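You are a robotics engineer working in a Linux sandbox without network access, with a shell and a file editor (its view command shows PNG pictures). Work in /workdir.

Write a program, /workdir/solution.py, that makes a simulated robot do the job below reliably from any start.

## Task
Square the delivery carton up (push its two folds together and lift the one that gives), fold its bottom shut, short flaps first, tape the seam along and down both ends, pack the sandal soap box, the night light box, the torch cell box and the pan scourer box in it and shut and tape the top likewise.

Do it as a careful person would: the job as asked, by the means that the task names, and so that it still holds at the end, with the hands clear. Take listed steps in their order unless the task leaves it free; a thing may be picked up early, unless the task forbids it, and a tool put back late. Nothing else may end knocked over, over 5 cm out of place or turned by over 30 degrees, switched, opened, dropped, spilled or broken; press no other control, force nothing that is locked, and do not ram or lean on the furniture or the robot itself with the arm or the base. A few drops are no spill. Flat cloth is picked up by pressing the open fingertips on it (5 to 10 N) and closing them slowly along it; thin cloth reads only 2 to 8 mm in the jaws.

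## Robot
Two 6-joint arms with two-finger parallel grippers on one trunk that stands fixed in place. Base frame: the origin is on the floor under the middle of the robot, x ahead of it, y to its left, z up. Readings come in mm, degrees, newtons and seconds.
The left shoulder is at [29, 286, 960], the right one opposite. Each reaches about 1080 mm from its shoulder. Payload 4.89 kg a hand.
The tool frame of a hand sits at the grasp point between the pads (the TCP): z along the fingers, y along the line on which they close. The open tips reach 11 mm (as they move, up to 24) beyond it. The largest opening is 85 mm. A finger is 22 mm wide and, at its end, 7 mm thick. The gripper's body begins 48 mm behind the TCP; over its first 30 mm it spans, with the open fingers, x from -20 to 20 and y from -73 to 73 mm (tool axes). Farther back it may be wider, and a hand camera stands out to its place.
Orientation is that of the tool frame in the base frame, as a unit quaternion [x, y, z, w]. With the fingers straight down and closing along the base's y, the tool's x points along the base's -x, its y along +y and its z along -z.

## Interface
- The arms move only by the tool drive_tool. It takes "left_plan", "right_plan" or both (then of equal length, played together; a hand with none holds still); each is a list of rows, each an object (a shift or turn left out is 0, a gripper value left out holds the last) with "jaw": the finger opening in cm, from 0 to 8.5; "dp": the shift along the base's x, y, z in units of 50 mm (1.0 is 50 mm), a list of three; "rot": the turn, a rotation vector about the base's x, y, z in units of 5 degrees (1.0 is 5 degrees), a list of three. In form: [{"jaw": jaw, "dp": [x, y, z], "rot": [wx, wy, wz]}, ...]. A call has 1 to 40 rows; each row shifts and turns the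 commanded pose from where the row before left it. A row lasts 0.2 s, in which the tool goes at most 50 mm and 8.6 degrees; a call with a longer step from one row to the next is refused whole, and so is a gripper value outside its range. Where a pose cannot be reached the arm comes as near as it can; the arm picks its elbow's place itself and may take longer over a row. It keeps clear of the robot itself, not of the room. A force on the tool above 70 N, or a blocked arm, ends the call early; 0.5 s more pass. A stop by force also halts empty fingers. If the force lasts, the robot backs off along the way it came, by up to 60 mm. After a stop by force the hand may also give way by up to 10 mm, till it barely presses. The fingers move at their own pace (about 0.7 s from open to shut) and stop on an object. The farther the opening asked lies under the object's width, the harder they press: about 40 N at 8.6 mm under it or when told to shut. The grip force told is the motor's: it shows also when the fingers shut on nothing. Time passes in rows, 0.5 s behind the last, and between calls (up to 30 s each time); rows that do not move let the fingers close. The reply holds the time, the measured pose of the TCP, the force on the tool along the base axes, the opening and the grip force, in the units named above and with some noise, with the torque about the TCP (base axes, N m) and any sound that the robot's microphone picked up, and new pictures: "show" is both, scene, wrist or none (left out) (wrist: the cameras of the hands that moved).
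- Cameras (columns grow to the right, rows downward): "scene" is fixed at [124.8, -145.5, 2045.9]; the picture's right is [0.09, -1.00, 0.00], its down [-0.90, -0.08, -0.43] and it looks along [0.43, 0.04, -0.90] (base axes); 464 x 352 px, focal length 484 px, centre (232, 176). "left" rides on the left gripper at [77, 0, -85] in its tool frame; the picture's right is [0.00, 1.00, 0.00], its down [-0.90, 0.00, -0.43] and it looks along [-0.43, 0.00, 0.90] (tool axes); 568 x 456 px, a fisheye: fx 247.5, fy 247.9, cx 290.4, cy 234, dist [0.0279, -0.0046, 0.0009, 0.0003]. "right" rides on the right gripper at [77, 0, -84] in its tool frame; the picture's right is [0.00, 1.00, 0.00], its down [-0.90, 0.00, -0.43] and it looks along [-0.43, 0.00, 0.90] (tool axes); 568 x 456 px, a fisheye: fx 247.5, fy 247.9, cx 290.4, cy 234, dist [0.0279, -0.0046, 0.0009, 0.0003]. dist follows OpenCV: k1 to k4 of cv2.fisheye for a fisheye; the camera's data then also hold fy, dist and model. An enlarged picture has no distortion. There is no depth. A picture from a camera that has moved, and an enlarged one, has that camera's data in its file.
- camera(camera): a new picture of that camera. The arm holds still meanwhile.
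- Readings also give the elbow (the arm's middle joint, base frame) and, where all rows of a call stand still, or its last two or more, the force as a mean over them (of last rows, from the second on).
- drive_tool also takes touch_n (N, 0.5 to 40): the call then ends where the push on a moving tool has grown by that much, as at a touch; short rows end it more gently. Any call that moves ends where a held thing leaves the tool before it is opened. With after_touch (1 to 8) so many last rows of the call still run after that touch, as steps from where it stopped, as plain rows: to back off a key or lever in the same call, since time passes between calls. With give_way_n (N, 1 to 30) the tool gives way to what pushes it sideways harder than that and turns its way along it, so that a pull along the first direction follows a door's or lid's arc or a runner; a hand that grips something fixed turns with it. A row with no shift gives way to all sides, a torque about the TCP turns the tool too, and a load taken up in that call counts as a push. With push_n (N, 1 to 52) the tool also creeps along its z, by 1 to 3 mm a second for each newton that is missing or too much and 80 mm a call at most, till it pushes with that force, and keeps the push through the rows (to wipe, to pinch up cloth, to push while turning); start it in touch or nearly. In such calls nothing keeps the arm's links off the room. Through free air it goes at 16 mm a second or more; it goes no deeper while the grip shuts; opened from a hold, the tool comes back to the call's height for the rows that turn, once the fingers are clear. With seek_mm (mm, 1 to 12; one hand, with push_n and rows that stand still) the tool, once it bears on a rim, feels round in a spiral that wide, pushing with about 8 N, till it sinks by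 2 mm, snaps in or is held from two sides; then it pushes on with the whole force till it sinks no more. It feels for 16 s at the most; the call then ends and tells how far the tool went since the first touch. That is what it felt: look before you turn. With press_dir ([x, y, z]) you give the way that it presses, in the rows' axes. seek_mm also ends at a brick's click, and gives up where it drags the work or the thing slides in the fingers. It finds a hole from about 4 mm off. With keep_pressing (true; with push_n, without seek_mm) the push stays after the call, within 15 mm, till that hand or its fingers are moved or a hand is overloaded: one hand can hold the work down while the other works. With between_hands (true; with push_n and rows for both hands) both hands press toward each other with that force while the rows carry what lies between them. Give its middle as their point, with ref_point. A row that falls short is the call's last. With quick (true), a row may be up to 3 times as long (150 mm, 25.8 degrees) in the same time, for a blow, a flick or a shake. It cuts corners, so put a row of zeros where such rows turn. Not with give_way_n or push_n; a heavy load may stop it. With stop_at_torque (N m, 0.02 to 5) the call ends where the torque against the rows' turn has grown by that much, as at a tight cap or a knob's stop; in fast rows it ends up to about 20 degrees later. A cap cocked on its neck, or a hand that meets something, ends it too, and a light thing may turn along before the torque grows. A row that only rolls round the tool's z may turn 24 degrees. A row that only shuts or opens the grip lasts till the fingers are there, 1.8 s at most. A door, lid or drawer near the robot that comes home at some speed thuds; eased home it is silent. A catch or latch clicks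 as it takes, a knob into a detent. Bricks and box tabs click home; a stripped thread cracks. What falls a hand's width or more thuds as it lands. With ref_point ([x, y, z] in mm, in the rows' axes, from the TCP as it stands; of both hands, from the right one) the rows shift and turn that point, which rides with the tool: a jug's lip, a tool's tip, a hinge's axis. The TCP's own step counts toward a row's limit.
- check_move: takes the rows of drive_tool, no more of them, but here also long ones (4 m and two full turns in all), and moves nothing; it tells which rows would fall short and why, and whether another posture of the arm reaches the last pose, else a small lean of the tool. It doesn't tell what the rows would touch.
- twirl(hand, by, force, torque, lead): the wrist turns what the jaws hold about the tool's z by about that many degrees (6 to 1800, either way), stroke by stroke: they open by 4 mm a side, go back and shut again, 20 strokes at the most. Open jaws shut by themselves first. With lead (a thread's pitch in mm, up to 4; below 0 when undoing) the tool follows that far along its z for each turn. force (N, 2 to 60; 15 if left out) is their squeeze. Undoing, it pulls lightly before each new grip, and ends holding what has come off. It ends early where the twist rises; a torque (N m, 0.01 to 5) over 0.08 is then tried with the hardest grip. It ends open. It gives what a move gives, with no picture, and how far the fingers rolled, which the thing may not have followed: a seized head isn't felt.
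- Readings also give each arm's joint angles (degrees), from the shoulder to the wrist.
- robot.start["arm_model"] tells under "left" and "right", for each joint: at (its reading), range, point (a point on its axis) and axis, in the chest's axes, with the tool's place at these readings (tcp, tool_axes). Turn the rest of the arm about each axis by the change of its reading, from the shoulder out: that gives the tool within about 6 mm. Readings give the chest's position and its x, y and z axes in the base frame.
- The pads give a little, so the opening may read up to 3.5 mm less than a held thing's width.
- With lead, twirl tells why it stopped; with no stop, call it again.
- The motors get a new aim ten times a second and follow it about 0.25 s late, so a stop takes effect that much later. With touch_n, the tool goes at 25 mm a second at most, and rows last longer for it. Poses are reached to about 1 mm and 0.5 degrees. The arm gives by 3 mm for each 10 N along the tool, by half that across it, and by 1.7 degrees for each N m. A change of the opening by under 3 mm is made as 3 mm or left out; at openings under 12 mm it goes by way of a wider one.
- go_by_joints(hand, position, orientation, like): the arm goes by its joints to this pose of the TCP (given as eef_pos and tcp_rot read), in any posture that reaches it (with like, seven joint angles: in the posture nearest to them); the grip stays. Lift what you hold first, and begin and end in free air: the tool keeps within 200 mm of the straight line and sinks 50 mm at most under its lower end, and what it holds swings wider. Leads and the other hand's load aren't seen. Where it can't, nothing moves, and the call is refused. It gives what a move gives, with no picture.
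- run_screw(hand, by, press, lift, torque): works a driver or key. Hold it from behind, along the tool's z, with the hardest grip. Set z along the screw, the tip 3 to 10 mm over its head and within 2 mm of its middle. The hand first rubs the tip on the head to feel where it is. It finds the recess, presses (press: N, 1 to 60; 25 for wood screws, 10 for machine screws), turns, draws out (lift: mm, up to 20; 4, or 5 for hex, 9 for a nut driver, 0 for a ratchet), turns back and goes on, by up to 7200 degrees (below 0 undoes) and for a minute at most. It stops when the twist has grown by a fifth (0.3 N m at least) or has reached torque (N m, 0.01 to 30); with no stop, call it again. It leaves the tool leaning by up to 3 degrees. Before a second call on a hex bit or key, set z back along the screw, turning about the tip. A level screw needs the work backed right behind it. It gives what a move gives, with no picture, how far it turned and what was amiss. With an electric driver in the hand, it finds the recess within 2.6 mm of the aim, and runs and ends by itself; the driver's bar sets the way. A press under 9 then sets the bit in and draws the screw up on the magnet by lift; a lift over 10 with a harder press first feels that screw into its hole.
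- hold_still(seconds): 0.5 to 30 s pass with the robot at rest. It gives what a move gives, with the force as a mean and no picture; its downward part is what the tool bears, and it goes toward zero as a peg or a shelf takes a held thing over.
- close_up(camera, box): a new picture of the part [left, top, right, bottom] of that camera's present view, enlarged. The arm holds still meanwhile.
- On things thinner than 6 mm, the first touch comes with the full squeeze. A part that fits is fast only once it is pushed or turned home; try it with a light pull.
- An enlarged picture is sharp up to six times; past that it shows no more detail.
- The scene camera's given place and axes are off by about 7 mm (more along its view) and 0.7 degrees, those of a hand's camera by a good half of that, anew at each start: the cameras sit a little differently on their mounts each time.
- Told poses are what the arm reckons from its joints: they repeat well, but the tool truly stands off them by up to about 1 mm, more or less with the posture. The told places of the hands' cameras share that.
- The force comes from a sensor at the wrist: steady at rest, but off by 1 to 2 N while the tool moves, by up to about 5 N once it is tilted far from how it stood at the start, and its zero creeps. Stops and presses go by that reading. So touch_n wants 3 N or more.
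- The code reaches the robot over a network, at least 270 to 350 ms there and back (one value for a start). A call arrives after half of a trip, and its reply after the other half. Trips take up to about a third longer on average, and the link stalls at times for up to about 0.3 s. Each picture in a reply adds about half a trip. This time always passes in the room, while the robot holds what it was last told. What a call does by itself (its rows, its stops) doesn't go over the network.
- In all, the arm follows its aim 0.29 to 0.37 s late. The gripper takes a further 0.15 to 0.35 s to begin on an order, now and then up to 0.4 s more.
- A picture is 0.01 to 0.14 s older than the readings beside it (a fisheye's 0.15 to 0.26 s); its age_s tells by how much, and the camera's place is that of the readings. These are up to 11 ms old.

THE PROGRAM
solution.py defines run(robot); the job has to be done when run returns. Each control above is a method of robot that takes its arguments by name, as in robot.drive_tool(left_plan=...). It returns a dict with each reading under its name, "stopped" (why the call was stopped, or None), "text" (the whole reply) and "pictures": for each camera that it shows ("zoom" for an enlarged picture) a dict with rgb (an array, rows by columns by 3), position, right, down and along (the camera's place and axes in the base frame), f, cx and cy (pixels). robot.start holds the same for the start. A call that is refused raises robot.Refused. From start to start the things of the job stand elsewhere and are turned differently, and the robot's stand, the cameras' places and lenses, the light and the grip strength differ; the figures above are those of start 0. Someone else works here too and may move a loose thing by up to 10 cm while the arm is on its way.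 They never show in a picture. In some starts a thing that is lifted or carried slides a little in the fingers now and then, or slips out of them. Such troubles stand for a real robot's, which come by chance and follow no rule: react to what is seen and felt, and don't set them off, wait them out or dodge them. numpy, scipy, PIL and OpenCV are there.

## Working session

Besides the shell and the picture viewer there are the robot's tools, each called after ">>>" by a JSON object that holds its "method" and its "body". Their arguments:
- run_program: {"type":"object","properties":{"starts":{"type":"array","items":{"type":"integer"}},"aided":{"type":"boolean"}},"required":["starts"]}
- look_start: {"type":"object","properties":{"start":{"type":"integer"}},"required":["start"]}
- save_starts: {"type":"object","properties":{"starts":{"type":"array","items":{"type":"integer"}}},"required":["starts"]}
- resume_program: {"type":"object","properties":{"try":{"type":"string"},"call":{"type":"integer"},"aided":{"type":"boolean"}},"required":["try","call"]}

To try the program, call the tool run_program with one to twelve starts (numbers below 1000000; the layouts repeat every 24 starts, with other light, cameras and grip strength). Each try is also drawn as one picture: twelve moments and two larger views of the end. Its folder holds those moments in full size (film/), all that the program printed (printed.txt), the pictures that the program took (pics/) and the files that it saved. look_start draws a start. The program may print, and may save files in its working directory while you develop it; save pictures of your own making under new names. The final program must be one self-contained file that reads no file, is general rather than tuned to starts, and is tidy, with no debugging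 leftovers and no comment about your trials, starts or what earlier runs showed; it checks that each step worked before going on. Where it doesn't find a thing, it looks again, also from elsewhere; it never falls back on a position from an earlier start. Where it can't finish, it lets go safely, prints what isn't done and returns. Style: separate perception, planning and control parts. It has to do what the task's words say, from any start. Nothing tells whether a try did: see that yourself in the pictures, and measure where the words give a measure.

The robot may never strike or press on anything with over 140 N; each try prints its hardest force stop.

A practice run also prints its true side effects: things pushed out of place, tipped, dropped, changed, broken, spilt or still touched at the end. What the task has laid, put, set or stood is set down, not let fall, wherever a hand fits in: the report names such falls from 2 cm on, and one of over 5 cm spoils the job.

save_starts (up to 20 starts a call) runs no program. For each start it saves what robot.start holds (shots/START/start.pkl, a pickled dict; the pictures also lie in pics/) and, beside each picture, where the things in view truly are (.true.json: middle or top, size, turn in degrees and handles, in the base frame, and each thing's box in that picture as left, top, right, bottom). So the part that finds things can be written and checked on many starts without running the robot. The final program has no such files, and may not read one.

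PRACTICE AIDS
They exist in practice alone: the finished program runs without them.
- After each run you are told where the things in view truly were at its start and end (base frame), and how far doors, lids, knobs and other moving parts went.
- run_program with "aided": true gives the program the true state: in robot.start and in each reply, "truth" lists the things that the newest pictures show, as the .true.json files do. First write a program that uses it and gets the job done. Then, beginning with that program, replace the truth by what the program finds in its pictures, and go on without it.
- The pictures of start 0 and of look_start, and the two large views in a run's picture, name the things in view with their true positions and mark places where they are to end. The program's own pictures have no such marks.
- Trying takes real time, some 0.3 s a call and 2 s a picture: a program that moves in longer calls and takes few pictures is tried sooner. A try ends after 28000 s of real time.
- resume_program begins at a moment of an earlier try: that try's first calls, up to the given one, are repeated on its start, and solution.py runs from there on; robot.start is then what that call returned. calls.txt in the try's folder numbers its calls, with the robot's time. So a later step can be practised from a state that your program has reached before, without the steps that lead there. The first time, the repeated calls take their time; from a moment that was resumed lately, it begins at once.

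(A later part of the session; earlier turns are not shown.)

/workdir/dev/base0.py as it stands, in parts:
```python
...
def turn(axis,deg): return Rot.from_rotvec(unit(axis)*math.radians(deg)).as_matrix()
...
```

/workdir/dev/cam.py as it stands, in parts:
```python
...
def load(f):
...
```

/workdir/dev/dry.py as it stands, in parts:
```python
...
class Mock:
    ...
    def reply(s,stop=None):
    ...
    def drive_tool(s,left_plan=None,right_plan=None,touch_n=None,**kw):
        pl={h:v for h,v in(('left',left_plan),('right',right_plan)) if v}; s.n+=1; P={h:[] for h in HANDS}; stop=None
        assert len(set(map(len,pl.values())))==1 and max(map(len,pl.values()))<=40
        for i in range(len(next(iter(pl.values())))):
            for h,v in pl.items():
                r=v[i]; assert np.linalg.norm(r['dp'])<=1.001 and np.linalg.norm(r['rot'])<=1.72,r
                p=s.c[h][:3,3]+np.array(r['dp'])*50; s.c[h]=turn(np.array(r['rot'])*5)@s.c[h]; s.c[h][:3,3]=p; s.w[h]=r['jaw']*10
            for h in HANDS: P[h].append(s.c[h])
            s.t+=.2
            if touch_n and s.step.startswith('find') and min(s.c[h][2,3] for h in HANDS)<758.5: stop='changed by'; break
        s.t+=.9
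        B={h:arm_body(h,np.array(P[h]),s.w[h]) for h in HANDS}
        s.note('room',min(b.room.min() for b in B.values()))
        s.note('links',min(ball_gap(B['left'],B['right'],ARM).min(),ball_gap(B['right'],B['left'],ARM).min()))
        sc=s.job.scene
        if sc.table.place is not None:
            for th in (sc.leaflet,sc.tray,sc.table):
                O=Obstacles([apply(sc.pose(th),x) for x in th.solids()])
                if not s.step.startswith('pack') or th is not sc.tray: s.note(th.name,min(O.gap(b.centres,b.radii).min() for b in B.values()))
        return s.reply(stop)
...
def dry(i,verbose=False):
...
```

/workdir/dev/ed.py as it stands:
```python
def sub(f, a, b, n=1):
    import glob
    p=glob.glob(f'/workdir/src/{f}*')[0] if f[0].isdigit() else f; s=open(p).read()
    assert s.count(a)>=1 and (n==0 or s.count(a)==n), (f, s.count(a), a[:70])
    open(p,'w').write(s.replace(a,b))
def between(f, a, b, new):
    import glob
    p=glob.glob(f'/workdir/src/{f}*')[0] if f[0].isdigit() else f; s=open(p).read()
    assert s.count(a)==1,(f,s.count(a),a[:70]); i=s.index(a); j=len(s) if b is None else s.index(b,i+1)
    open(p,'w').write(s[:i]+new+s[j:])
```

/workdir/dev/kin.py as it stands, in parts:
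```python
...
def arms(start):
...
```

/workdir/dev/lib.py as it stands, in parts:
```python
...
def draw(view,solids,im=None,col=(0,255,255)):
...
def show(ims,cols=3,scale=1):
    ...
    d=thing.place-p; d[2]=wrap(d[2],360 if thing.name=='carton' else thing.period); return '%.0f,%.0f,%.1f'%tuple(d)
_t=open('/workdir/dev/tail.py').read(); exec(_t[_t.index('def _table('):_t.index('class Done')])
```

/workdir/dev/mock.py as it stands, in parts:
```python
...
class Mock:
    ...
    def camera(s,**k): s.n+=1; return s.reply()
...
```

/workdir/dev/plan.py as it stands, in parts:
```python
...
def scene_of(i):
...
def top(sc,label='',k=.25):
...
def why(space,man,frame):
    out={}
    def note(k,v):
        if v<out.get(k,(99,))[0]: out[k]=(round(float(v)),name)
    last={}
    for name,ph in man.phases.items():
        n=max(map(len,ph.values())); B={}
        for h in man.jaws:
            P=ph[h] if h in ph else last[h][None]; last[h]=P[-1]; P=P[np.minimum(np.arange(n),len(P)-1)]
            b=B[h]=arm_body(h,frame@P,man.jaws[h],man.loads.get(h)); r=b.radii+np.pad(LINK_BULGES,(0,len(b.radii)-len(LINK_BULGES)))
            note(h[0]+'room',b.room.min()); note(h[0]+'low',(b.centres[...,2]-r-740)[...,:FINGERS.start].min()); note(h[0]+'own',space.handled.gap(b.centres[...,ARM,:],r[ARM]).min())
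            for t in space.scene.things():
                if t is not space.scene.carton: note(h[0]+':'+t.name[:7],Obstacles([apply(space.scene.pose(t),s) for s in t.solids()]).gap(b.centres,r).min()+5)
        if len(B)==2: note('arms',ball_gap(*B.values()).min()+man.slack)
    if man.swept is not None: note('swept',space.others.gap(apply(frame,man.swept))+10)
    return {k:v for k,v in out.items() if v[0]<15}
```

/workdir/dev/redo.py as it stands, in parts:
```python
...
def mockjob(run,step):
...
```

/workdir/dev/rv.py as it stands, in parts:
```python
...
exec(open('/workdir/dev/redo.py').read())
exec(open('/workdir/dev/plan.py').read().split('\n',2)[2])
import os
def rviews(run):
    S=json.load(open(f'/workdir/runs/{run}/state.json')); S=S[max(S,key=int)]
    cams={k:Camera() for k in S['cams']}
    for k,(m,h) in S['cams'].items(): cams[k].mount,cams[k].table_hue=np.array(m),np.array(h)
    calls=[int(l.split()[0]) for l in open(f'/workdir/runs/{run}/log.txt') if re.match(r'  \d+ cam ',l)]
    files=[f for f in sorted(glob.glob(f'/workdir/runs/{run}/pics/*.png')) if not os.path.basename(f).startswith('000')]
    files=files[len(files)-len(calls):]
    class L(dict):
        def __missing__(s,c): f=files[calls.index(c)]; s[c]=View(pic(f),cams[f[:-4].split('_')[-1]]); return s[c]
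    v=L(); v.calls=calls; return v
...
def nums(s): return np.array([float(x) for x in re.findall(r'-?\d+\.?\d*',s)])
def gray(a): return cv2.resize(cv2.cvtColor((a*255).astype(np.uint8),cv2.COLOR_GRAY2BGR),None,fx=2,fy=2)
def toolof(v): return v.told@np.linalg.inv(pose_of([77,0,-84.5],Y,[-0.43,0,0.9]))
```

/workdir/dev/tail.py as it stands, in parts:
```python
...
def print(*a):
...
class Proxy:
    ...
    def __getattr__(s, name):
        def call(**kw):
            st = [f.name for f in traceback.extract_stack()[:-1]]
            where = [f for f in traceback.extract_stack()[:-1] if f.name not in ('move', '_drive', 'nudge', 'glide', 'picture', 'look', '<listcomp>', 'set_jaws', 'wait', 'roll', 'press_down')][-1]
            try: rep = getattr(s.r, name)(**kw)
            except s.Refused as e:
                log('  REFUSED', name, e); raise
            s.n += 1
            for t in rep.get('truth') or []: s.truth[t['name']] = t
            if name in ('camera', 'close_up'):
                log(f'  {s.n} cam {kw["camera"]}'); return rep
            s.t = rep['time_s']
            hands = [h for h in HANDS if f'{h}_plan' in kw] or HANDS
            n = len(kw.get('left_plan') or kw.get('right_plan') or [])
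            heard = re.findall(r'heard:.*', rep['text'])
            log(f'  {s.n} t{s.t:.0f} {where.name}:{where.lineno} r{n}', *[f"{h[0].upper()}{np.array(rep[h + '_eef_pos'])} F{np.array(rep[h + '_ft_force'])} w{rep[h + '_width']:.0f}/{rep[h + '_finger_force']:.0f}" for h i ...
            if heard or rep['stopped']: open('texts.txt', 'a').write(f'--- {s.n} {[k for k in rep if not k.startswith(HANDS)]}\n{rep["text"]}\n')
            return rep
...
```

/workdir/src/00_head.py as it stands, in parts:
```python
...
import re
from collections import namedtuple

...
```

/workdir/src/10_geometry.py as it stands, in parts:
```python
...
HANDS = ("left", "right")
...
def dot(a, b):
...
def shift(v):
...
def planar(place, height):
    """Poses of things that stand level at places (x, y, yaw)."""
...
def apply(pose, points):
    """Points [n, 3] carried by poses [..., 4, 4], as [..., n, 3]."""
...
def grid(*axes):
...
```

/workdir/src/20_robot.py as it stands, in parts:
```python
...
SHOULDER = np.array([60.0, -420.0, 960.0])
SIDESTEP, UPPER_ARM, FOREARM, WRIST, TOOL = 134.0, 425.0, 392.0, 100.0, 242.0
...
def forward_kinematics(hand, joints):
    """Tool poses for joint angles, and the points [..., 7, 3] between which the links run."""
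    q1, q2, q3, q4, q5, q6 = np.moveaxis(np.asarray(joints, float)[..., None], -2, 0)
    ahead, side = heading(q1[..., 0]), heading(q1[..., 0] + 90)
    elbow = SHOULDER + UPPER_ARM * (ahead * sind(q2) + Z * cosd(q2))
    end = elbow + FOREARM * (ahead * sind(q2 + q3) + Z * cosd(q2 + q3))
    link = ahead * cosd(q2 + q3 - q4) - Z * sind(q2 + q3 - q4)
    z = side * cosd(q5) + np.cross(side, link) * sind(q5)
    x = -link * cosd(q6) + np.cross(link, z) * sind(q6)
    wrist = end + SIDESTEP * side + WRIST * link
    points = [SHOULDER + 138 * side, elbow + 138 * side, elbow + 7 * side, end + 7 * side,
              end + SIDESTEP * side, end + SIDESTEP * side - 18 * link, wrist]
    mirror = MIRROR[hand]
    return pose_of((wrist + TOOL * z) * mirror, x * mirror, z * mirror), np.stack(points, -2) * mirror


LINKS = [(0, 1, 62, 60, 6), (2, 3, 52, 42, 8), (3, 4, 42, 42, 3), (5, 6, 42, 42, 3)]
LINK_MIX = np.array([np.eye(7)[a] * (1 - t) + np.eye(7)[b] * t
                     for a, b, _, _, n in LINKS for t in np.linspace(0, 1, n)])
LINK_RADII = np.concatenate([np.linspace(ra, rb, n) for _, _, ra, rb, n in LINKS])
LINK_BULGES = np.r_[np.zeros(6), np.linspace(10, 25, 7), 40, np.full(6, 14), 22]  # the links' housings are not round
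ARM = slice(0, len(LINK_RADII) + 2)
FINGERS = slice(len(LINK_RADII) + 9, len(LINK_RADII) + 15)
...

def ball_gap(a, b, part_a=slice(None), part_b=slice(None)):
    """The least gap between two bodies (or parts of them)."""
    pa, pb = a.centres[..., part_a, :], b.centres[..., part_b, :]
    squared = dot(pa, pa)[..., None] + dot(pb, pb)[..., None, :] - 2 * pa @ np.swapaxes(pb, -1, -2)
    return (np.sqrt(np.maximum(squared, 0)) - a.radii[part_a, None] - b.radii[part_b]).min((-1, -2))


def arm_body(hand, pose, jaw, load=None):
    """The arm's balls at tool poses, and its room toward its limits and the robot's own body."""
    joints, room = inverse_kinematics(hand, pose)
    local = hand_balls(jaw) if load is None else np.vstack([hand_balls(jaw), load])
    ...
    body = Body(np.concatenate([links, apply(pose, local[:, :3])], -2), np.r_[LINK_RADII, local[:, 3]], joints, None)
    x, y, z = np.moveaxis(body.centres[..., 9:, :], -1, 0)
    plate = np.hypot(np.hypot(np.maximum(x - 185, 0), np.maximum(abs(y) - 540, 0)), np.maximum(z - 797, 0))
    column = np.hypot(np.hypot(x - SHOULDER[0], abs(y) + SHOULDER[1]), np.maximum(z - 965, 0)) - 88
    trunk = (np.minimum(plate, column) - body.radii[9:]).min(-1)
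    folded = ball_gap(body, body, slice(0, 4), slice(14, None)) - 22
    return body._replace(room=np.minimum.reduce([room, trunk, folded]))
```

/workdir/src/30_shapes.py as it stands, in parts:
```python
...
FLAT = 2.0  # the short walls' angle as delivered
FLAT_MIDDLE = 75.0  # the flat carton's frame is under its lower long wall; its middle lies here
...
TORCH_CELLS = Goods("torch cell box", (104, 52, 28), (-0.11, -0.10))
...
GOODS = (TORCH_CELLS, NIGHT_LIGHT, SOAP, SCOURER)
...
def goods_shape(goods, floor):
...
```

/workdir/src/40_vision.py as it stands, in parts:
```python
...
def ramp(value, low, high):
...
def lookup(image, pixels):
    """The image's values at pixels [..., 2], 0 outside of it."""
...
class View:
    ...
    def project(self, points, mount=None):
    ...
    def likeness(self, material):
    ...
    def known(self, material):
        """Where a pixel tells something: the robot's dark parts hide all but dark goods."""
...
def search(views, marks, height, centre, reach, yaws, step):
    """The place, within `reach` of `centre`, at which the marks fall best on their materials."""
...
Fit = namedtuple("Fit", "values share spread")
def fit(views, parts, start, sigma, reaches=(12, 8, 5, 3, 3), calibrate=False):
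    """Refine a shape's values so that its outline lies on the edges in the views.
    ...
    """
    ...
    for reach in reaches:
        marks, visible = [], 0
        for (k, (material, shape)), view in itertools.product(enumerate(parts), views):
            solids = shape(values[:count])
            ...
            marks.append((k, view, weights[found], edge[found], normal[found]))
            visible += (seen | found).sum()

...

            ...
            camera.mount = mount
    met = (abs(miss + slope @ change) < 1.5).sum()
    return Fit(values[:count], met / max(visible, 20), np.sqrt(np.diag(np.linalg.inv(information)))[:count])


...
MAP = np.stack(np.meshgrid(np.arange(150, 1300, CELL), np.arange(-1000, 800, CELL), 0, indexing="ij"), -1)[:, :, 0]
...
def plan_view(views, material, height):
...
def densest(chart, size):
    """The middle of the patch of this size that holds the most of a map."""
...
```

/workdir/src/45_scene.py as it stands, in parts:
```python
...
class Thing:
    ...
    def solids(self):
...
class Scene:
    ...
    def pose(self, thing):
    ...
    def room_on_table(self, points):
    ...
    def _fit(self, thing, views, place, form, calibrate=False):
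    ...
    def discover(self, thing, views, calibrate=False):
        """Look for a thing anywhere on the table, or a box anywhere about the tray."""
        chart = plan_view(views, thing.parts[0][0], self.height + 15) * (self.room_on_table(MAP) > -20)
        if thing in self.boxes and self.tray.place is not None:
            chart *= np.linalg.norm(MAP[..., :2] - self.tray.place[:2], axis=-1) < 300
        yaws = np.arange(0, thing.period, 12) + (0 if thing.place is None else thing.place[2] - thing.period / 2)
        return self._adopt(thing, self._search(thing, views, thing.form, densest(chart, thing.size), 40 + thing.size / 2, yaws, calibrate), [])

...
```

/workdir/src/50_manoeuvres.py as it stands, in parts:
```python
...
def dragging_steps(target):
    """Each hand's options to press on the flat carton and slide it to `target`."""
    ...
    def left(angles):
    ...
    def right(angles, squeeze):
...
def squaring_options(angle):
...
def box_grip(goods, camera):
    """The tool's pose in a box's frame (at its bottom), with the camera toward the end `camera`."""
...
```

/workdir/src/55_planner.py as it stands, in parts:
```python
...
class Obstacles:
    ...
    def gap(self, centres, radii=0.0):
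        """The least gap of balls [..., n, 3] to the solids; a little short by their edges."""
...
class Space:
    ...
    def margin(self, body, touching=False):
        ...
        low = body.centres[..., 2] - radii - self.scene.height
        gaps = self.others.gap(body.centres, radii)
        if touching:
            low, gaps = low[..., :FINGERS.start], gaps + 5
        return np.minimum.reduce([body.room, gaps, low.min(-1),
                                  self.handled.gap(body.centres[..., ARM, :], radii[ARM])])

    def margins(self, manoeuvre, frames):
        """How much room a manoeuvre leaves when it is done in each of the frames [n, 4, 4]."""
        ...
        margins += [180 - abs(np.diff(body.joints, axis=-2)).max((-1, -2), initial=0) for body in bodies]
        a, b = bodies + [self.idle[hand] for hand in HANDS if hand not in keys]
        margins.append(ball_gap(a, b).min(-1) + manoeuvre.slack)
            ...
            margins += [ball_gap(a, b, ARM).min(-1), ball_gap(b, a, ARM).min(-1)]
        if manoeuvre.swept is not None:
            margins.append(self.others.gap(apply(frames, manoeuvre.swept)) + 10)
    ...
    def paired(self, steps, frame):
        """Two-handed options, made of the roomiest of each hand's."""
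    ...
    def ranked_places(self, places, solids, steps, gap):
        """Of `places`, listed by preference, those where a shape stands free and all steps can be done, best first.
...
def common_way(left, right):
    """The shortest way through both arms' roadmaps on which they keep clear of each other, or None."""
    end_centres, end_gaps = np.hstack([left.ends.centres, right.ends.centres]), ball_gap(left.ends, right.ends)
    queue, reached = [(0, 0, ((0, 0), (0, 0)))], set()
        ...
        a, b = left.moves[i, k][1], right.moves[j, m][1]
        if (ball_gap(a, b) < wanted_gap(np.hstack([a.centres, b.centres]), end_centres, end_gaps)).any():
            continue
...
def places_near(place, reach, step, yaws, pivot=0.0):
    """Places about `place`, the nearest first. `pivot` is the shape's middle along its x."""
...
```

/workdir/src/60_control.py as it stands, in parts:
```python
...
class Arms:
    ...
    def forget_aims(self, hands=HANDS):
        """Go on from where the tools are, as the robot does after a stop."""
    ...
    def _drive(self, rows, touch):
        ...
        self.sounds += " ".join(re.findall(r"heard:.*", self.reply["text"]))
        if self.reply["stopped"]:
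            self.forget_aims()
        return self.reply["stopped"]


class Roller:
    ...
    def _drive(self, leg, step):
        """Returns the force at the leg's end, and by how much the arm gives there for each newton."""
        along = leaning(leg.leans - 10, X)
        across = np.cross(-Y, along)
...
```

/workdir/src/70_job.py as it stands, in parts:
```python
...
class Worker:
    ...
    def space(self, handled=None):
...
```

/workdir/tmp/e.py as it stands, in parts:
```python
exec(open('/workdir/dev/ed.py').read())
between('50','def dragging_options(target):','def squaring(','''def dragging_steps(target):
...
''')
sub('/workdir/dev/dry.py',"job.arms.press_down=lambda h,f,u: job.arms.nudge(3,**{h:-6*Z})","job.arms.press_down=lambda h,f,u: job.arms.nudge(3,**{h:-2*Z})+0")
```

```bash
cd /workdir && python3 - <<'E'
exec(open('/workdir/dev/ed.py').read())
sub('20','''end + SIDESTEP * side - 18 * link, wrist]''','''end + SIDESTEP * side - 18 * link, wrist,
              0.95 * elbow + 0.05 * SHOULDER + 180 * side]''')
sub('20','points [..., 7, 3]','points [..., 8, 3]')
sub('20','LINKS = [(0, 1, 62, 60, 6), (2, 3,','LINKS = [(0, 1, 62, 60, 6), (7, 7, 52, 52, 1), (2, 3,')
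sub('20','np.eye(7)[a] * (1 - t) + np.eye(7)[b] * t','np.eye(8)[a] * (1 - t) + np.eye(8)[b] * t')
sub('20','np.r_[np.zeros(6), np.linspace','np.r_[np.zeros(7), np.linspace')
between('20','def ball_gap(','def arm_body','''def ball_gaps(a, b, part_a=slice(None), part_b=slice(None)):
    """The gaps between the balls of two bodies (or of parts of them)."""
    pa, pb = a.centres[..., part_a, :], b.centres[..., part_b, :]
    squared = dot(pa, pa)[..., None] + dot(pb, pb)[..., None, :] - 2 * pa @ np.swapaxes(pb, -1, -2)
    return np.sqrt(np.maximum(squared, 0)) - a.radii[part_a, None] - b.radii[part_b]


def arms_gap(a, b, slack=0):
    """The room between two arms. The robot itself stops short of the other arm's links; `slack` is for the hands."""
    gaps = ball_gaps(a, b) - 17
    gaps[..., ARM.stop:, ARM.stop:] += 17 + slack
    return gaps.min((-1, -2))


''')
sub('20','body.centres[..., 9:, :]','body.centres[..., 10:, :]')
sub('20','body.radii[9:]','body.radii[10:]')
sub('20','ball_gap(body, body, slice(0, 4), slice(14, None)) - 22','ball_gaps(body, body, slice(0, 4), slice(15, None)).min((-1, -2)) - 22')
between('55','''        a, b = bodies + [self.idle''','        if manoeuvre.swept is not None','''        idle = [self.idle[hand] for hand in HANDS if hand not in keys]
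        margins.append(arms_gap(*bodies, *idle, manoeuvre.slack).min(-1))
''')
sub('55','ball_gap(left.ends, right.ends)','arms_gap(left.ends, right.ends)')
sub('55','(ball_gap(a, b) < wanted','(arms_gap(a, b) < wanted')
sub('55','''        gaps = self.others.gap(body.centres, radii)
        if touching:
            low, gaps = low[..., :FINGERS.start], gaps + 5
        return np.minimum.reduce([body.room, gaps, low.min(-1),
''','''        if touching:
            low = low[..., :FINGERS.start]
        return np.minimum.reduce([body.room, self.others.gap(body.centres, radii), low.min(-1),
''')
sub('60','''        if self.reply["stopped"]:
            self.forget_aims()
        return self.reply["stopped"]
''','''        stop = self.reply["stopped"] or " ".join(re.findall(r".*out of reach.*", self.reply["text"]))
        if stop:
            self.forget_aims()
        return stop
''')
sub('dev/dry.py',"min(ball_gap(B['left'],B['right'],ARM).min(),ball_gap(B['right'],B['left'],ARM).min())","arms_gap(B['left'],B['right'],99).min()")
sub('dev/plan.py',"ball_gap(*B.values()).min()+man.slack","arms_gap(*B.values(),man.slack).min()")
sub('dev/plan.py',".gap(b.centres,r).min()+5",".gap(b.centres,r).min()")
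sub('dev/tail.py',"(rep['stopped'] or '')[:90])","(rep['stopped'] or '')[:70], *re.findall(r'out of reach.*', rep['text']))")
E
cat > tmp/t.py <<'E'
exec(open('/workdir/dev/lib.py').read())
O=pickle.load(open('/workdir/runs/041_start46/probe.pkl','rb')); r=[]
for name,jaws,W,txt in O:
    m=re.search(r'row (\d+): the arm would meet the other arm; short by ([\d.]+)',txt)
    if m: r.append(arms_gap(arm_body('left',W['left'],jaws[0]),arm_body('right',W['right'][int(m[1])-1],jaws[1]))+float(m[2]))
print(np.percentile(r,[0,10,50,90,98,100]))
E
python3 tmp/t.py
cat > tmp/t.py <<'E'
import sys; sys.argv=['x']
exec(open('/workdir/dev/rv.py').read())
ims=[]
for run,p in (('039_start26',[463,350,-93]),('039_start46',[707,156,102])):
    V=rviews(run)
    for c in (3,6,9):
        v=V[c]; q=v.project(apply(planar(p,740),grid((-35,0,35),(-18,18),[32.])))
        print(run,c,v.camera.table_hue.round(2).tolist(),[np.round(np.median(lookup(np.ascontiguousarray(x),q)),2).item().__format__('.2f') for x in (v.hue[...,0]-np.float32(v.camera.table_hue[0]),v.hue[...,1]-np.float32(v.camera.table_hue[1]),v.light,v.likeness(TORCH_CELLS),v.known(TORCH_CELLS))],q.mean(0))
    v=V[3]; ims+=[draw(v,[apply(planar(p,740),s) for s in goods_shape(TORCH_CELLS,4)]),gray(v.likeness(TORCH_CELLS)*v.known(TORCH_CELLS))]
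show(ims,2,.55)
E
OMP_NUM_THREADS=1 python3 tmp/t.py
```

```text
[-28.  -18.1 -12.1   1.    8.4  11.6]
039_start26 3 [0.04, 0.13] ['-0.04', '0.13', '0.34', '0.49', '1.00'] [409.8 120.7]
039_start26 6 [0.04, 0.13] ['0.00', '0.00', '0.00', '0.00', '0.00'] [218.6 -25.8]
039_start26 9 [0.04, 0.13] ['-0.05', '-0.09', '0.31', '0.99', '0.53'] [389.1 303.1]
039_start46 3 [0.02, 0.12] ['-0.06', '0.09', '0.53', '0.91', '1.00'] [308.5 231.4]
039_start46 6 [0.02, 0.12] ['-0.04', '0.13', '0.50', '0.89', '1.00'] [370.7  77.6]
039_start46 9 [0.02, 0.12] ['-0.07', '0.11', '0.44', '0.76', '0.94'] [259.1 263.4]
```

View /workdir/tmp/m.png

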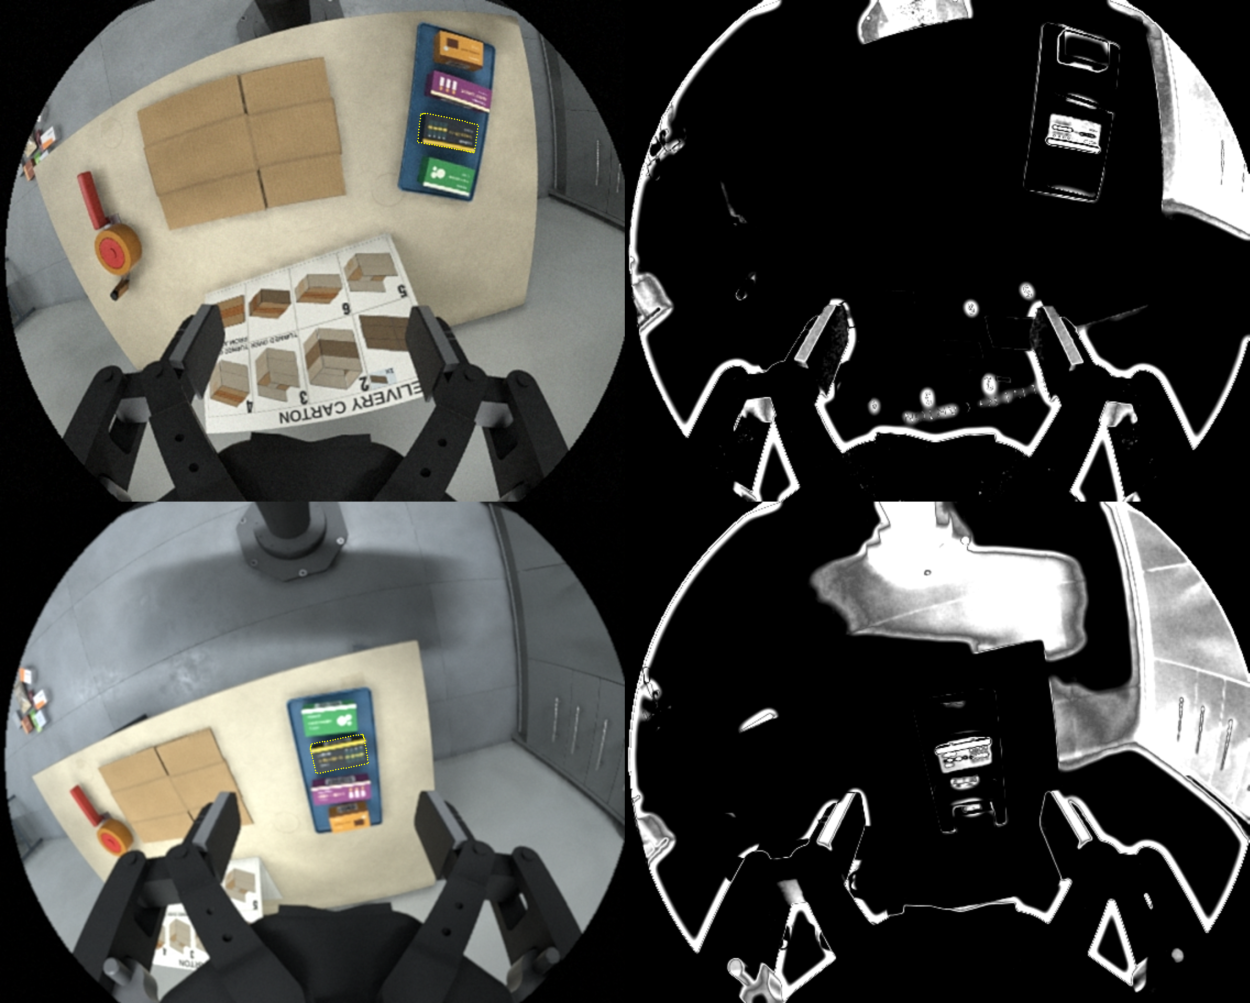

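```bash
cd /workdir && python3 - <<'E'
exec(open('/workdir/dev/ed.py').read())
sub('20','0.95 * elbow + 0.05 * SHOULDER + 180 * side','0.92 * elbow + 0.08 * SHOULDER + 183 * side')
sub('20','(7, 7, 52, 52, 1)','(7, 7, 54, 54, 1)')
E
cat > tmp/t.py <<'E'
import sys; sys.argv=['x']
exec(open('/workdir/dev/rv.py').read())
O=pickle.load(open('/workdir/runs/041_start46/probe.pkl','rb')); r=[]
for name,jaws,W,txt in O:
    m=re.search(r'row (\d+): the arm would meet the other arm; short by ([\d.]+)',txt)
    if m: r.append(arms_gap(arm_body('left',W['left'],jaws[0]),arm_body('right',W['right'][int(m[1])-1],jaws[1]))+float(m[2]))
print(np.percentile(r,[0,10,50,90,98,100]))
for run,p in (('039_start26',[463,350,-93]),('039_start46',[707,156,102])):
    V=rviews(run); views=[V[c] for c in V.calls[:7]]; job,_=mockjob(run,1); sc=job.scene
    chart=plan_view(views,TORCH_CELLS,755)*(sc.room_on_table(MAP)>-20)*(np.linalg.norm(MAP[...,:2]-sc.tray.place[:2],axis=-1)<300)
    d=densest(chart,50); print(d,p,sc.room_on_table(np.r_[d,0]))
E
OMP_NUM_THREADS=1 python3 tmp/t.py
```

```text
[-28.  -18.1 -12.1   0.9   9.2  13.1]
[462. 368.] [463, 350, -93] 215.1207243423139
[614. 336.] [707, 156, 102] 2.9423157152796193
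```

```bash
cd /workdir && cat > tmp/t.py <<'E'
import sys; sys.argv=['x']
exec(open('/workdir/dev/rv.py').read())
O=pickle.load(open('/workdir/runs/041_start46/probe.pkl','rb')); r=[]
for name,jaws,W,txt in O:
    m=re.search(r'row (\d+): the arm would meet the other arm; short by ([\d.]+)',txt)
    if m:
        a,b=arm_body('left',W['left'],jaws[0]),arm_body('right',W['right'][int(m[1])-1],jaws[1]); g=arms_gap(a,b)+float(m[2]); D=ball_gaps(a,b)
        if g>4: r.append((*map(int,np.unravel_index(D.argmin(),D.shape)),round(g),float(m[2])))
print(r[:14])
for run in sorted(glob.glob('/workdir/runs/03[89]_*')):
    run=run.split('/')[-1]
    try: job,_=mockjob(run,1)
    except KeyError: continue
    V=rviews(run); views=[V[c] for c in V.calls[:7]]; sc=job.scene
    print(run,[('%.2f'%sc._fit(b,views,b.place,b.form).share) for b in (*sc.boxes,sc.gun,sc.tray)],['%.2f'%sc._fit(sc.boxes[0],[v],sc.boxes[0].place,[]).share for v in views])
E
OMP_NUM_THREADS=1 python3 tmp/t.py
```

```text
[(6, 21, 7, 6.0), (6, 21, 5, 6.0), (6, 21, 7, 7.0), (6, 28, 6, 5.0), (6, 23, 13, 5.0), (6, 28, 13, 7.0), (5, 27, 7, 4.0), (13, 34, 6, 6.0), (6, 21, 4, 5.0), (5, 27, 6, 4.0), (5, 28, 4, 6.0), (6, 28, 11, 5.0), (6, 23, 5, 5.0), (6, 21, 13, 3.0)]
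038_start24 ['0.72', '0.68', '0.75', '0.93', '0.90', '0.58'] ['0.96', '0.71', '0.85', '0.61', '0.89', '0.00', '0.65']
038_start27 ['0.64', '0.57', '0.79', '0.79', '0.89', '0.65'] ['0.98', '0.79', '0.83', '0.74', '0.46', '0.00', '0.04']
038_start36 ['0.64', '0.78', '0.74', '0.81', '0.95', '0.63'] ['0.74', '0.59', '0.81', '0.64', '0.57', '0.00', '0.38']
038_start37 ['0.74', '0.75', '0.82', '0.90', '0.87', '0.79'] ['0.98', '0.58', '0.92', '0.31', '0.85', '0.00', '0.88']
038_start44 ['0.67', '0.77', '0.82', '0.94', '0.91', '0.81'] ['0.98', '0.65', '1.00', '0.42', '0.83', '0.00', '0.77']
038_start45 ['0.81', '0.91', '0.85', '0.86', '0.90', '0.71'] ['0.94', '0.96', '0.88', '0.81', '0.64', '0.10', '0.98']
039_start26 ['0.38', '0.58', '0.51', '0.72', '0.86', '0.49'] ['0.79', '0.92', '0.05', '0.05', '0.20', '0.00', '0.00']
039_start29 ['0.75', '0.60', '0.69', '0.93', '0.84', '0.68'] ['0.92', '0.69', '0.98', '0.62', '0.63', '0.45', '0.83']
039_start32 ['0.67', '0.63', '0.71', '0.94', '0.96', '0.73'] ['0.96', '0.65', '0.96', '0.57', '0.81', '0.00', '0.15']
039_start33 ['0.68', '0.81', '0.84', '0.94', '0.93', '0.72'] ['0.96', '0.88', '0.92', '0.62', '0.79', '0.00', '0.23']
039_start34 ['0.63', '0.75', '0.75', '0.96', '0.88', '0.67'] ['0.95', '0.50', '0.79', '0.39', '0.83', '0.00', '0.83']
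039_start35 ['0.63', '0.83', '0.76', '0.91', '0.93', '0.80'] ['0.79', '0.66', '0.85', '0.58', '0.58', '0.00', '0.94']
039_start37 ['0.77', '0.76', '0.82', '0.90', '0.88', '0.81'] ['1.00', '0.54', '1.00', '0.34', '0.73', '0.00', '0.88']
039_start40 ['0.66', '0.82', '0.81', '0.85', '0.91', '0.74'] ['0.79', '0.60', '0.98', '0.66', '0.79', '0.00', '0.46']
039_start45 ['0.81', '0.91', '0.85', '0.85', '0.90', '0.71'] ['0.94', '0.96', '0.83', '0.83', '0.69', '0.10', '0.98']
039_start46 ['0.64', '0.72', '0.67', '0.83', '0.93', '0.63'] ['0.90', '0.50', '0.92', '0.55', '0.79', '0.00', '0.19']
```

```bash
cd /workdir && python3 - <<'E'
exec(open('/workdir/dev/ed.py').read())
sub('20','0.92 * elbow + 0.08 * SHOULDER + 183 * side','0.96 * elbow + 0.04 * SHOULDER + 180 * side')
sub('20','(7, 7, 54, 54, 1)','(7, 7, 58, 58, 1)')
sub('40','''        marks, visible = [], 0
''','''        marks, visible = [], dict.fromkeys(views, 0)
''')
sub('40','visible += (seen | found).sum()','visible[view] += (seen | found).sum()')
sub('40','''    met = (abs(miss + slope @ change) < 1.5).sum()
    return Fit(values[:count], met / max(visible, 20), np.sqrt''','''    sources = np.array([view for _, view, weights, _, _ in marks for _ in weights])
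    met = Counter(sources[abs(miss + slope @ change) < 1.5])
    telling = sorted(views, key=lambda view: -met[view])[:max(2, (len(views) + 1) // 2)]
    share = sum(met[view] for view in telling) / max(sum(visible[view] for view in telling), 20)
    return Fit(values[:count], share, np.sqrt''')
sub('40','''Returns the
    values, the share of the visible outline that was met, and the values' remaining spread.''','''Returns the
    values, the share of the visible outline that was met in the better views, and the values' spread.''')
sub('00','from collections import namedtuple','from collections import Counter, namedtuple')
sub('45','''        chart = plan_view(views, thing.parts[0][0], self.height + 15) * (self.room_on_table(MAP) > -20)
        if thing in self.boxes and self.tray.place is not None:
            chart *= np.linalg.norm(MAP[..., :2] - self.tray.place[:2], axis=-1) < 300
''','''        chart = plan_view(views, thing.parts[0][0], self.height + 15) * (self.room_on_table(MAP) > -20)
        if thing in self.boxes and self.tray.place is not None:
            chart *= ramp(np.linalg.norm(MAP[..., :2] - self.tray.place[:2], axis=-1), 350, 140) * (self.room_on_table(MAP) > 15)
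''')
E
cat > tmp/t.py <<'E'
import sys; sys.argv=['x']
exec(open('/workdir/dev/rv.py').read())
job,m=mockjob('039_start34',2); sc=job.scene; c=sc.carton; sc.gun.place=np.array([358.9,-718.4,9.6])
sp=job.space(c); F=sc.pose(c); ims=[top(sc,'34')]
print([why(sp,o,F) for o in squaring_options(FLAT)])
places = places_near(c.place, 180, 20, np.arange(-130, -29, 10), FLAT_MIDDLE)
R=list(itertools.islice(sp.ranked_places(places,c.solids(),[squaring_options(FLAT)],10),60)); print(len(R))
for p,mg in R[:6]:
    o=sp.paired(dragging_steps(np.linalg.inv(F)@planar(p,740)),F); ms=[sp.margins(x,F[None])[0] for x in o]
    print(p,round(mg),np.round(ms),why(sp,o[int(np.argmax(ms))],F))
job,m=mockjob('039_start45',2); ims.append(top(job.scene,'45'))
for i in (3,13,15,17): ims.append(top(scene_of(i),i))
show(ims,3)
E
OMP_NUM_THREADS=1 python3 tmp/t.py
```

```text
[{'l:pan sco': (9, 'lift'), 'rroom': (-15, 'ready')}, {'l:pan sco': (9, 'lift'), 'rroom': (-15, 'ready')}, {'rroom': (-15, 'ready')}]
60
[ 387.3 -191.3  -90. ] 25 [-4. -4. -4. -4.] {'rroom': (-4, 'press')}
[ 387.3 -211.3  -90. ] 25 [-4. -4. -4. -4.] {'rroom': (-4, 'press')}
[ 354.3 -192.5  -80. ] 25 [-4. -4. -4. -4.] {'rroom': (-4, 'press')}
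[ 407.3 -191.3  -90. ] 25 [-4. -4. -4. -4.] {'rroom': (-4, 'press')}
[ 354.3 -212.5  -80. ] 25 [-4. -4. -4. -4.] {'rroom': (-4, 'press')}
[ 354.3 -172.5  -80. ] 25 [-4. -4. -4. -4.] {'rroom': (-4, 'press')}
```

View /workdir/tmp/m.png

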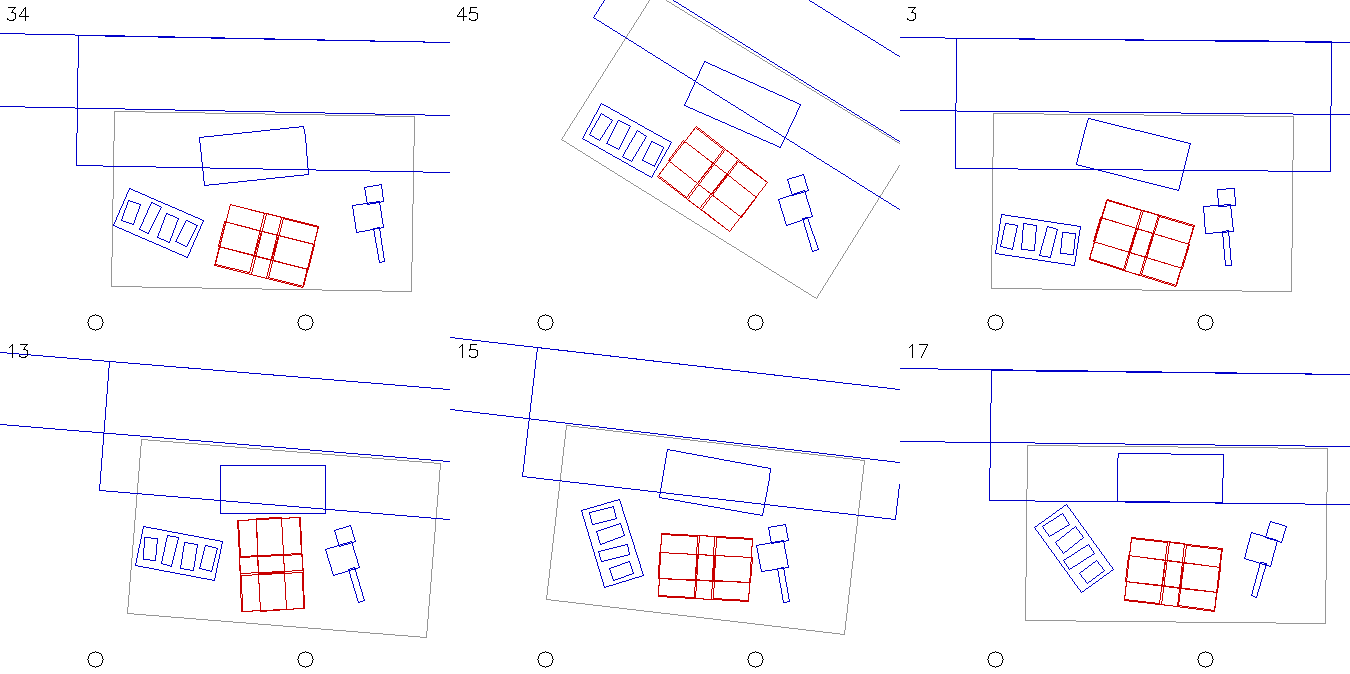

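```bash
cd /workdir && for d in runs/0[23]*_start1; do [ -f $d/log.txt ] && grep -n -E 'tape gun.*TRUE' $d/log.txt | sed -E 's/share.*TRUE/TRUE/' | head -4 | cut -c1-130 | sed "s/^/${d:5:3} /"; done | head -20; grep -h -E '^== ' runs/031_start1/log.txt | head; grep -B6 -A3 -m1 'locate tape gun' runs/031_start1/log.txt | cut -c1-170
```

```text
025 15:    discover tape gun True [ 412.4 -657.9   25.2] TRUE [ 412. -658.  769.   25.]
025 26:      tape gun [ 412.5 -657.8   25.2] TRUE [ 412. -658.  769.   25.] 
030 15:    discover tape gun True [ 412.4 -658.    25.2] TRUE [ 412. -658.  769.   25.]
030 26:      tape gun [ 412.4 -657.9   25.2] TRUE [ 412. -658.  769.   25.] 
031 34:    locate tape gun [ 412.5 -658.    25.6] TRUE [ 412. -658.  769.   25.]
031 133:    locate tape gun [ 415.1 -657.7   26.2] TRUE [ 415. -658.  769.   25.]
031 235:    locate tape gun [ 412.1 -657.2   25.9] TRUE [ 414. -659.  769.   26.]
033 5:    locate tape gun [ 412.2 -658.    25.6] TRUE [ 412. -658.  769.   25.]
034 5:    locate tape gun [ 412.1 -658.    25.6] TRUE [ 412. -658.  769.   25.]
037 187:    locate tape gun [ 414.  -655.4   25.1] TRUE [ 415. -657.  769.   25.]
== 5 fold the bottom shut (call 46, t 0)
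== 6 tape the bottom (call 68, t 230)
== 6 tape the bottom (call 133, t 429)
== 6 tape the bottom (call 198, t 617)
  68 cam right
    locate carton [ 563.9 -159.9  -40.7   90.    90.    52.8   64. ] share 0.77 moved 18.4 spread [0.4 0.4 0.2 4.  4.  2.5 1.6] TRUE [ 514. -220.  866.  -41.]
== 6 tape the bottom (call 68, t 230)
  69 t241 travel:1480 r40 L[ 476.3  279.7 1172.1] F[ 0.2 -0.2 -0.4] w85/0 R[ 464.  -586.4  888.9] F[-0.7  0.5  0.9] w50/0 
  70 t244 travel:1480 r10 L[ 429.9  329.9 1180.2] F[ 0.   0.  -0.2] w85/0 R[ 426.3 -651.7  857.2] F[0.  0.2 0.3] w50/0 
  71 cam right
    locate tape gun [ 412.5 -658.    25.6] share 0.63 moved 0.8 spread [0.7 0.5 0.3] TRUE [ 412. -658.  769.   25.]
    confirm True [ 412.5 -658.    25.6] []
  72 t250 pick_gun:1758 r9 R[ 448.6 -640.4  772.7] F[0.5 0.2 1.1] w50/0 
  73 t252 pick_gun:1760 r3 R[ 448.5 -640.6  772.8] F[-1.8 -0.5  3.5] w22/30 
```

```bash
cd /workdir && for d in runs/03[0-8]_start*; do [ -f $d/log.txt ] && awk -v d=${d:5} '/^==/{st=$2} /locate/{for(i=1;i<=NF;i++) if($i=="moved" && $(i+1)>30) {s=$0; sub(/spread \[[^]]*\]/,"",s); print d, "step",st, substr(s,12,150)}}' $d/log.txt; done | head -20; cat runs/037_start1/printed.txt | head
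```

```text
038_start37 step 2 carton [ 364.9 -292.1    2.5] share 0.66 moved 216.1  TRUE [ 366. -288.  742.    3.]
038_start37 step 2 carton [ 365.2 -289.1    2.7] share 0.99 moved 157.1  TRUE [ 366. -288.  742.    3.]
038_start37 step 2 carton [ 365.4 -289.     2.7] share 1.00 moved 160.0  TRUE [ 366. -288.  742.    3.]
038_start37 step 2 carton [ 365.5 -289.1    2.7] share 1.00 moved 160.2  TRUE [ 366. -288.  742.    3.]
038_start37 step 2 carton [ 365.2 -291.9    2.6] share 0.67 moved 215.2  TRUE [ 366. -288.  742.    3.]
038_start37 step 2 carton [ 365.3 -289.     2.7] share 1.00 moved 157.1  TRUE [ 366. -288.  742.    3.]
038_start37 step 2 carton [ 365.3 -289.1    2.6] share 1.00 moved 160.2  TRUE [ 366. -288.  742.    3.]
038_start37 step 2 carton [ 365.2 -289.     2.7] share 1.00 moved 159.9  TRUE [ 366. -288.  742.    3.]
038_start37 step 2 carton [ 365.3 -289.1    2.6] share 0.99 moved 160.2  TRUE [ 366. -288.  742.    3.]
```

```bash
cd /workdir && grep -n -E 'tape gun|handle seen' runs/034_start1/log.txt runs/035_start1/log.txt runs/036_start1/log.txt runs/037_start1/log.txt | cut -c1-170 | head -20; for d in runs/03[89]_start*; do grep -E 'confirm None' $d/log.txt | wc -l; done | tr '\n' ' '
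```

```text
runs/034_start1/log.txt:5:    locate tape gun [ 412.1 -658.    25.6] share 0.65 moved 0.9 spread [0.7 0.5 0.3] TRUE [ 412. -658.  769.   25.]
runs/034_start1/log.txt:12:      handle seen [ 409.5 -658.   881.4] true [412.0, -657.0, 878.0]
runs/034_start1/log.txt:23:      handle seen [ 702.  -281.7 1173.4] true [705.0, -278.0, 1171.0]
runs/034_start1/log.txt:92:      handle seen [ 411.9 -658.6  880.1] true [414.0, -658.0, 875.0]
runs/037_start1/log.txt:187:    locate tape gun [ 414.  -655.4   25.1] share 0.61 moved 4.0 spread [0.7 0.5 0.3] TRUE [ 415. -657.  769.   25.]
runs/037_start1/log.txt:194:      handle seen [ 412.4 -655.4  881.8] true [414.0, -654.0, 878.0]
runs/037_start1/log.txt:206:      handle seen [ 683.9 -328.1 1100.3] true [688.0, -326.0, 1098.0]
runs/037_start1/log.txt:261:      handle seen [ 414.1 -655.8  881.5] true [416.0, -655.0, 876.0]
runs/037_start1/log.txt:270:== 16 put the tape gun back (call 328, t 1006)
0 0 0 0 0 0 0 0 0 0 0 0 0 0 0 0 0 0 
```

```bash
cd /workdir; cat > tmp/t.py <<'E'
import sys; sys.argv=['x']
exec(open('/workdir/dev/rv.py').read())
ims=[]
for run in ['039_start%d'%s for s in (26,32,33,35,37,40,46)]+['038_start27','038_start44']:
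    V=rviews(run); S=json.load(open(f'/workdir/runs/{run}/state.json')); c0,c1=S['13']['call'],S['14']['call']
    cs=[c for c in V.calls if c0<c<=c1]
    pl=np.array(S['14']['things'][0][0]); 
    v=V[cs[-2]]; q=v.project(planar(pl,800)[None,:3,3])[0].astype(int); im=cv2.getRectSubPix(v.data['rgb'][...,::-1].copy(),(220,176),tuple(map(float,q)))
    ims+=[cv2.resize(V[cs[1]].data['rgb'][...,::-1],(220,176),interpolation=cv2.INTER_AREA),im]
show(ims,6)
E
OMP_NUM_THREADS=1 python3 tmp/t.py; for s in 26 32 33 35 37 40 46; do grep -E 'pack:20(2[0-9]|3[0-9]) .*(stopped|heard)' runs/039_start$s/log.txt | cut -c1-100 | sed "s/^/$s/" ; done | head -24
```

```text
(no output)
```

View /workdir/tmp/m.png

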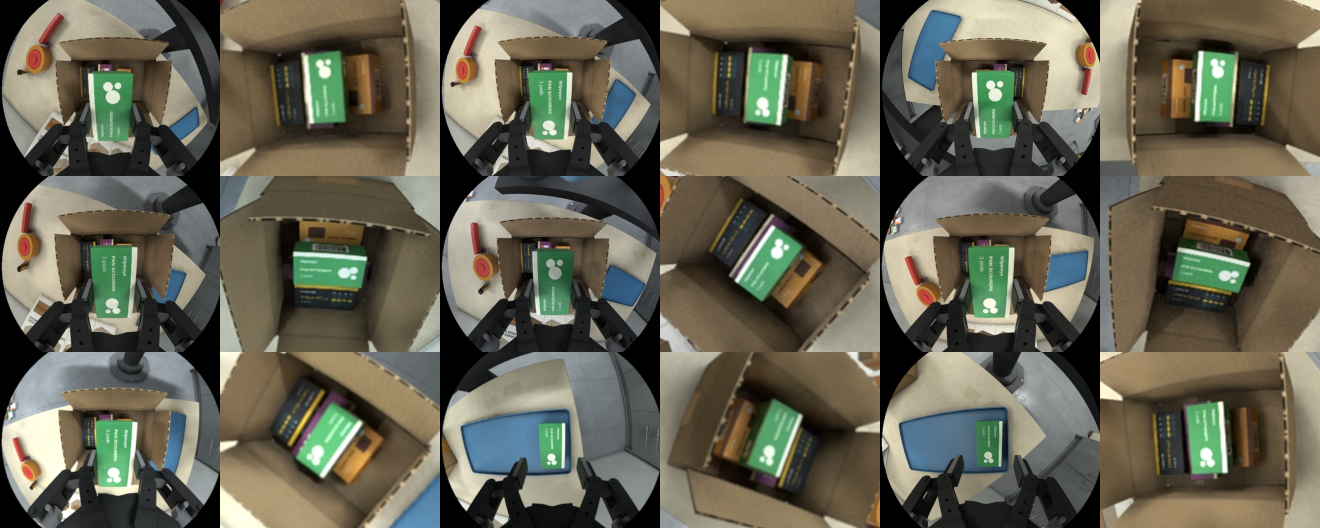

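```bash
cd /workdir && cat > tmp/t.py <<'E'
import sys; sys.argv=['x']
exec(open('/workdir/dev/rv.py').read())
def seat(views,tool,grip,mat,solids):
    regrip=lambda v: grip@shift(v[:3])@turn(v[3:])
    return fit(views,[(mat,lambda v:[apply(tool@np.linalg.inv(regrip(v)),s) for s in solids])],np.zeros(6),[6,1,3,0.7,3,0.7],reaches=(14,12,8,5,3,3))
for run in ['039_start%d'%s for s in (26,32,33,35,37,40,46)]+['038_start27','038_start44']:
    V=rviews(run); L=open(f'/workdir/runs/{run}/log.txt').read(); out=[]
    for k,g in enumerate(GOODS):
        sec=L[L.rindex(f'== {10+k} '):L.index(f'== {11+k} ')]
        m=[x for x in re.finditer(r'  (\d+) cam \w+\n    locate carton[^\n]*\n    confirm',sec) if x.start()>sec.rindex('locate '+g.name)][0]
        v=V[int(m[1])]; r=seat([v],toolof(v),box_grip(g,1),g,goods_shape(g,0)); out.append('(%.0f %.0f %.0f° %.2f)'%(r.values[0],r.values[2],r.values[4],r.share))
    print(run,*out, ' gun:',[int(nums(x)[0]) for x in re.findall(r'gun in hand \(array\((.*)',L)])
E
OMP_NUM_THREADS=1 python3 tmp/t.py
```

```text
039_start26 (1 1 1° 0.60) (-0 1 1° 0.54) (-2 -0 0° 0.89) (1 -0 1° 0.59)  gun: [1, 0, 0, 2, 0, 0]
039_start32 (-1 0 0° 0.58) (-1 1 1° 0.56) (-2 2 0° 0.91) (1 -0 1° 0.65)  gun: [2, 0, 0, 0, 0, 0]
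039_start33 (-1 -0 0° 0.67) (-2 1 3° 0.56) (-2 3 0° 0.91) (0 0 0° 0.46)  gun: [1, 0, 0, 2, 0, 0]
039_start35 (0 -1 0° 0.61) (-0 -0 1° 0.51) (-3 1 -0° 0.89) (1 -2 -0° 0.60)  gun: [2, 0, 0, 1, 0, 0]
039_start37 (-1 1 1° 0.51) (0 -0 1° 0.47) (-1 1 -0° 0.84) (0 1 1° 0.70)  gun: [1, -1, 0, 1, 0, 0]
039_start40 (0 -2 1° 0.64) (-1 -1 1° 0.69) (-2 1 -0° 0.95) (1 -2 0° 0.69)  gun: [1, 0, 0, 1, 0, 0]
039_start46 (-0 -2 1° 0.59) (0 2 1° 0.31) (-2 3 -0° 0.87) (1 0 1° 0.70)  gun: [2, 0, 0, 1, 0, 0]
038_start27 (1 -1 1° 0.62) (-1 -1 2° 0.66) (-2 2 0° 0.83) (1 -4 -0° 0.70)  gun: [-2, 0, 2, 0, 0, 2, 0, -1, -1, 1]
038_start44 (-0 0 1° 0.60) (-0 1 1° 0.50) (-2 2 -0° 0.95) (1 0 1° 0.69)  gun: [-6, 0, 2, -1, 0, 2, -4, 0, -10, -1]
```

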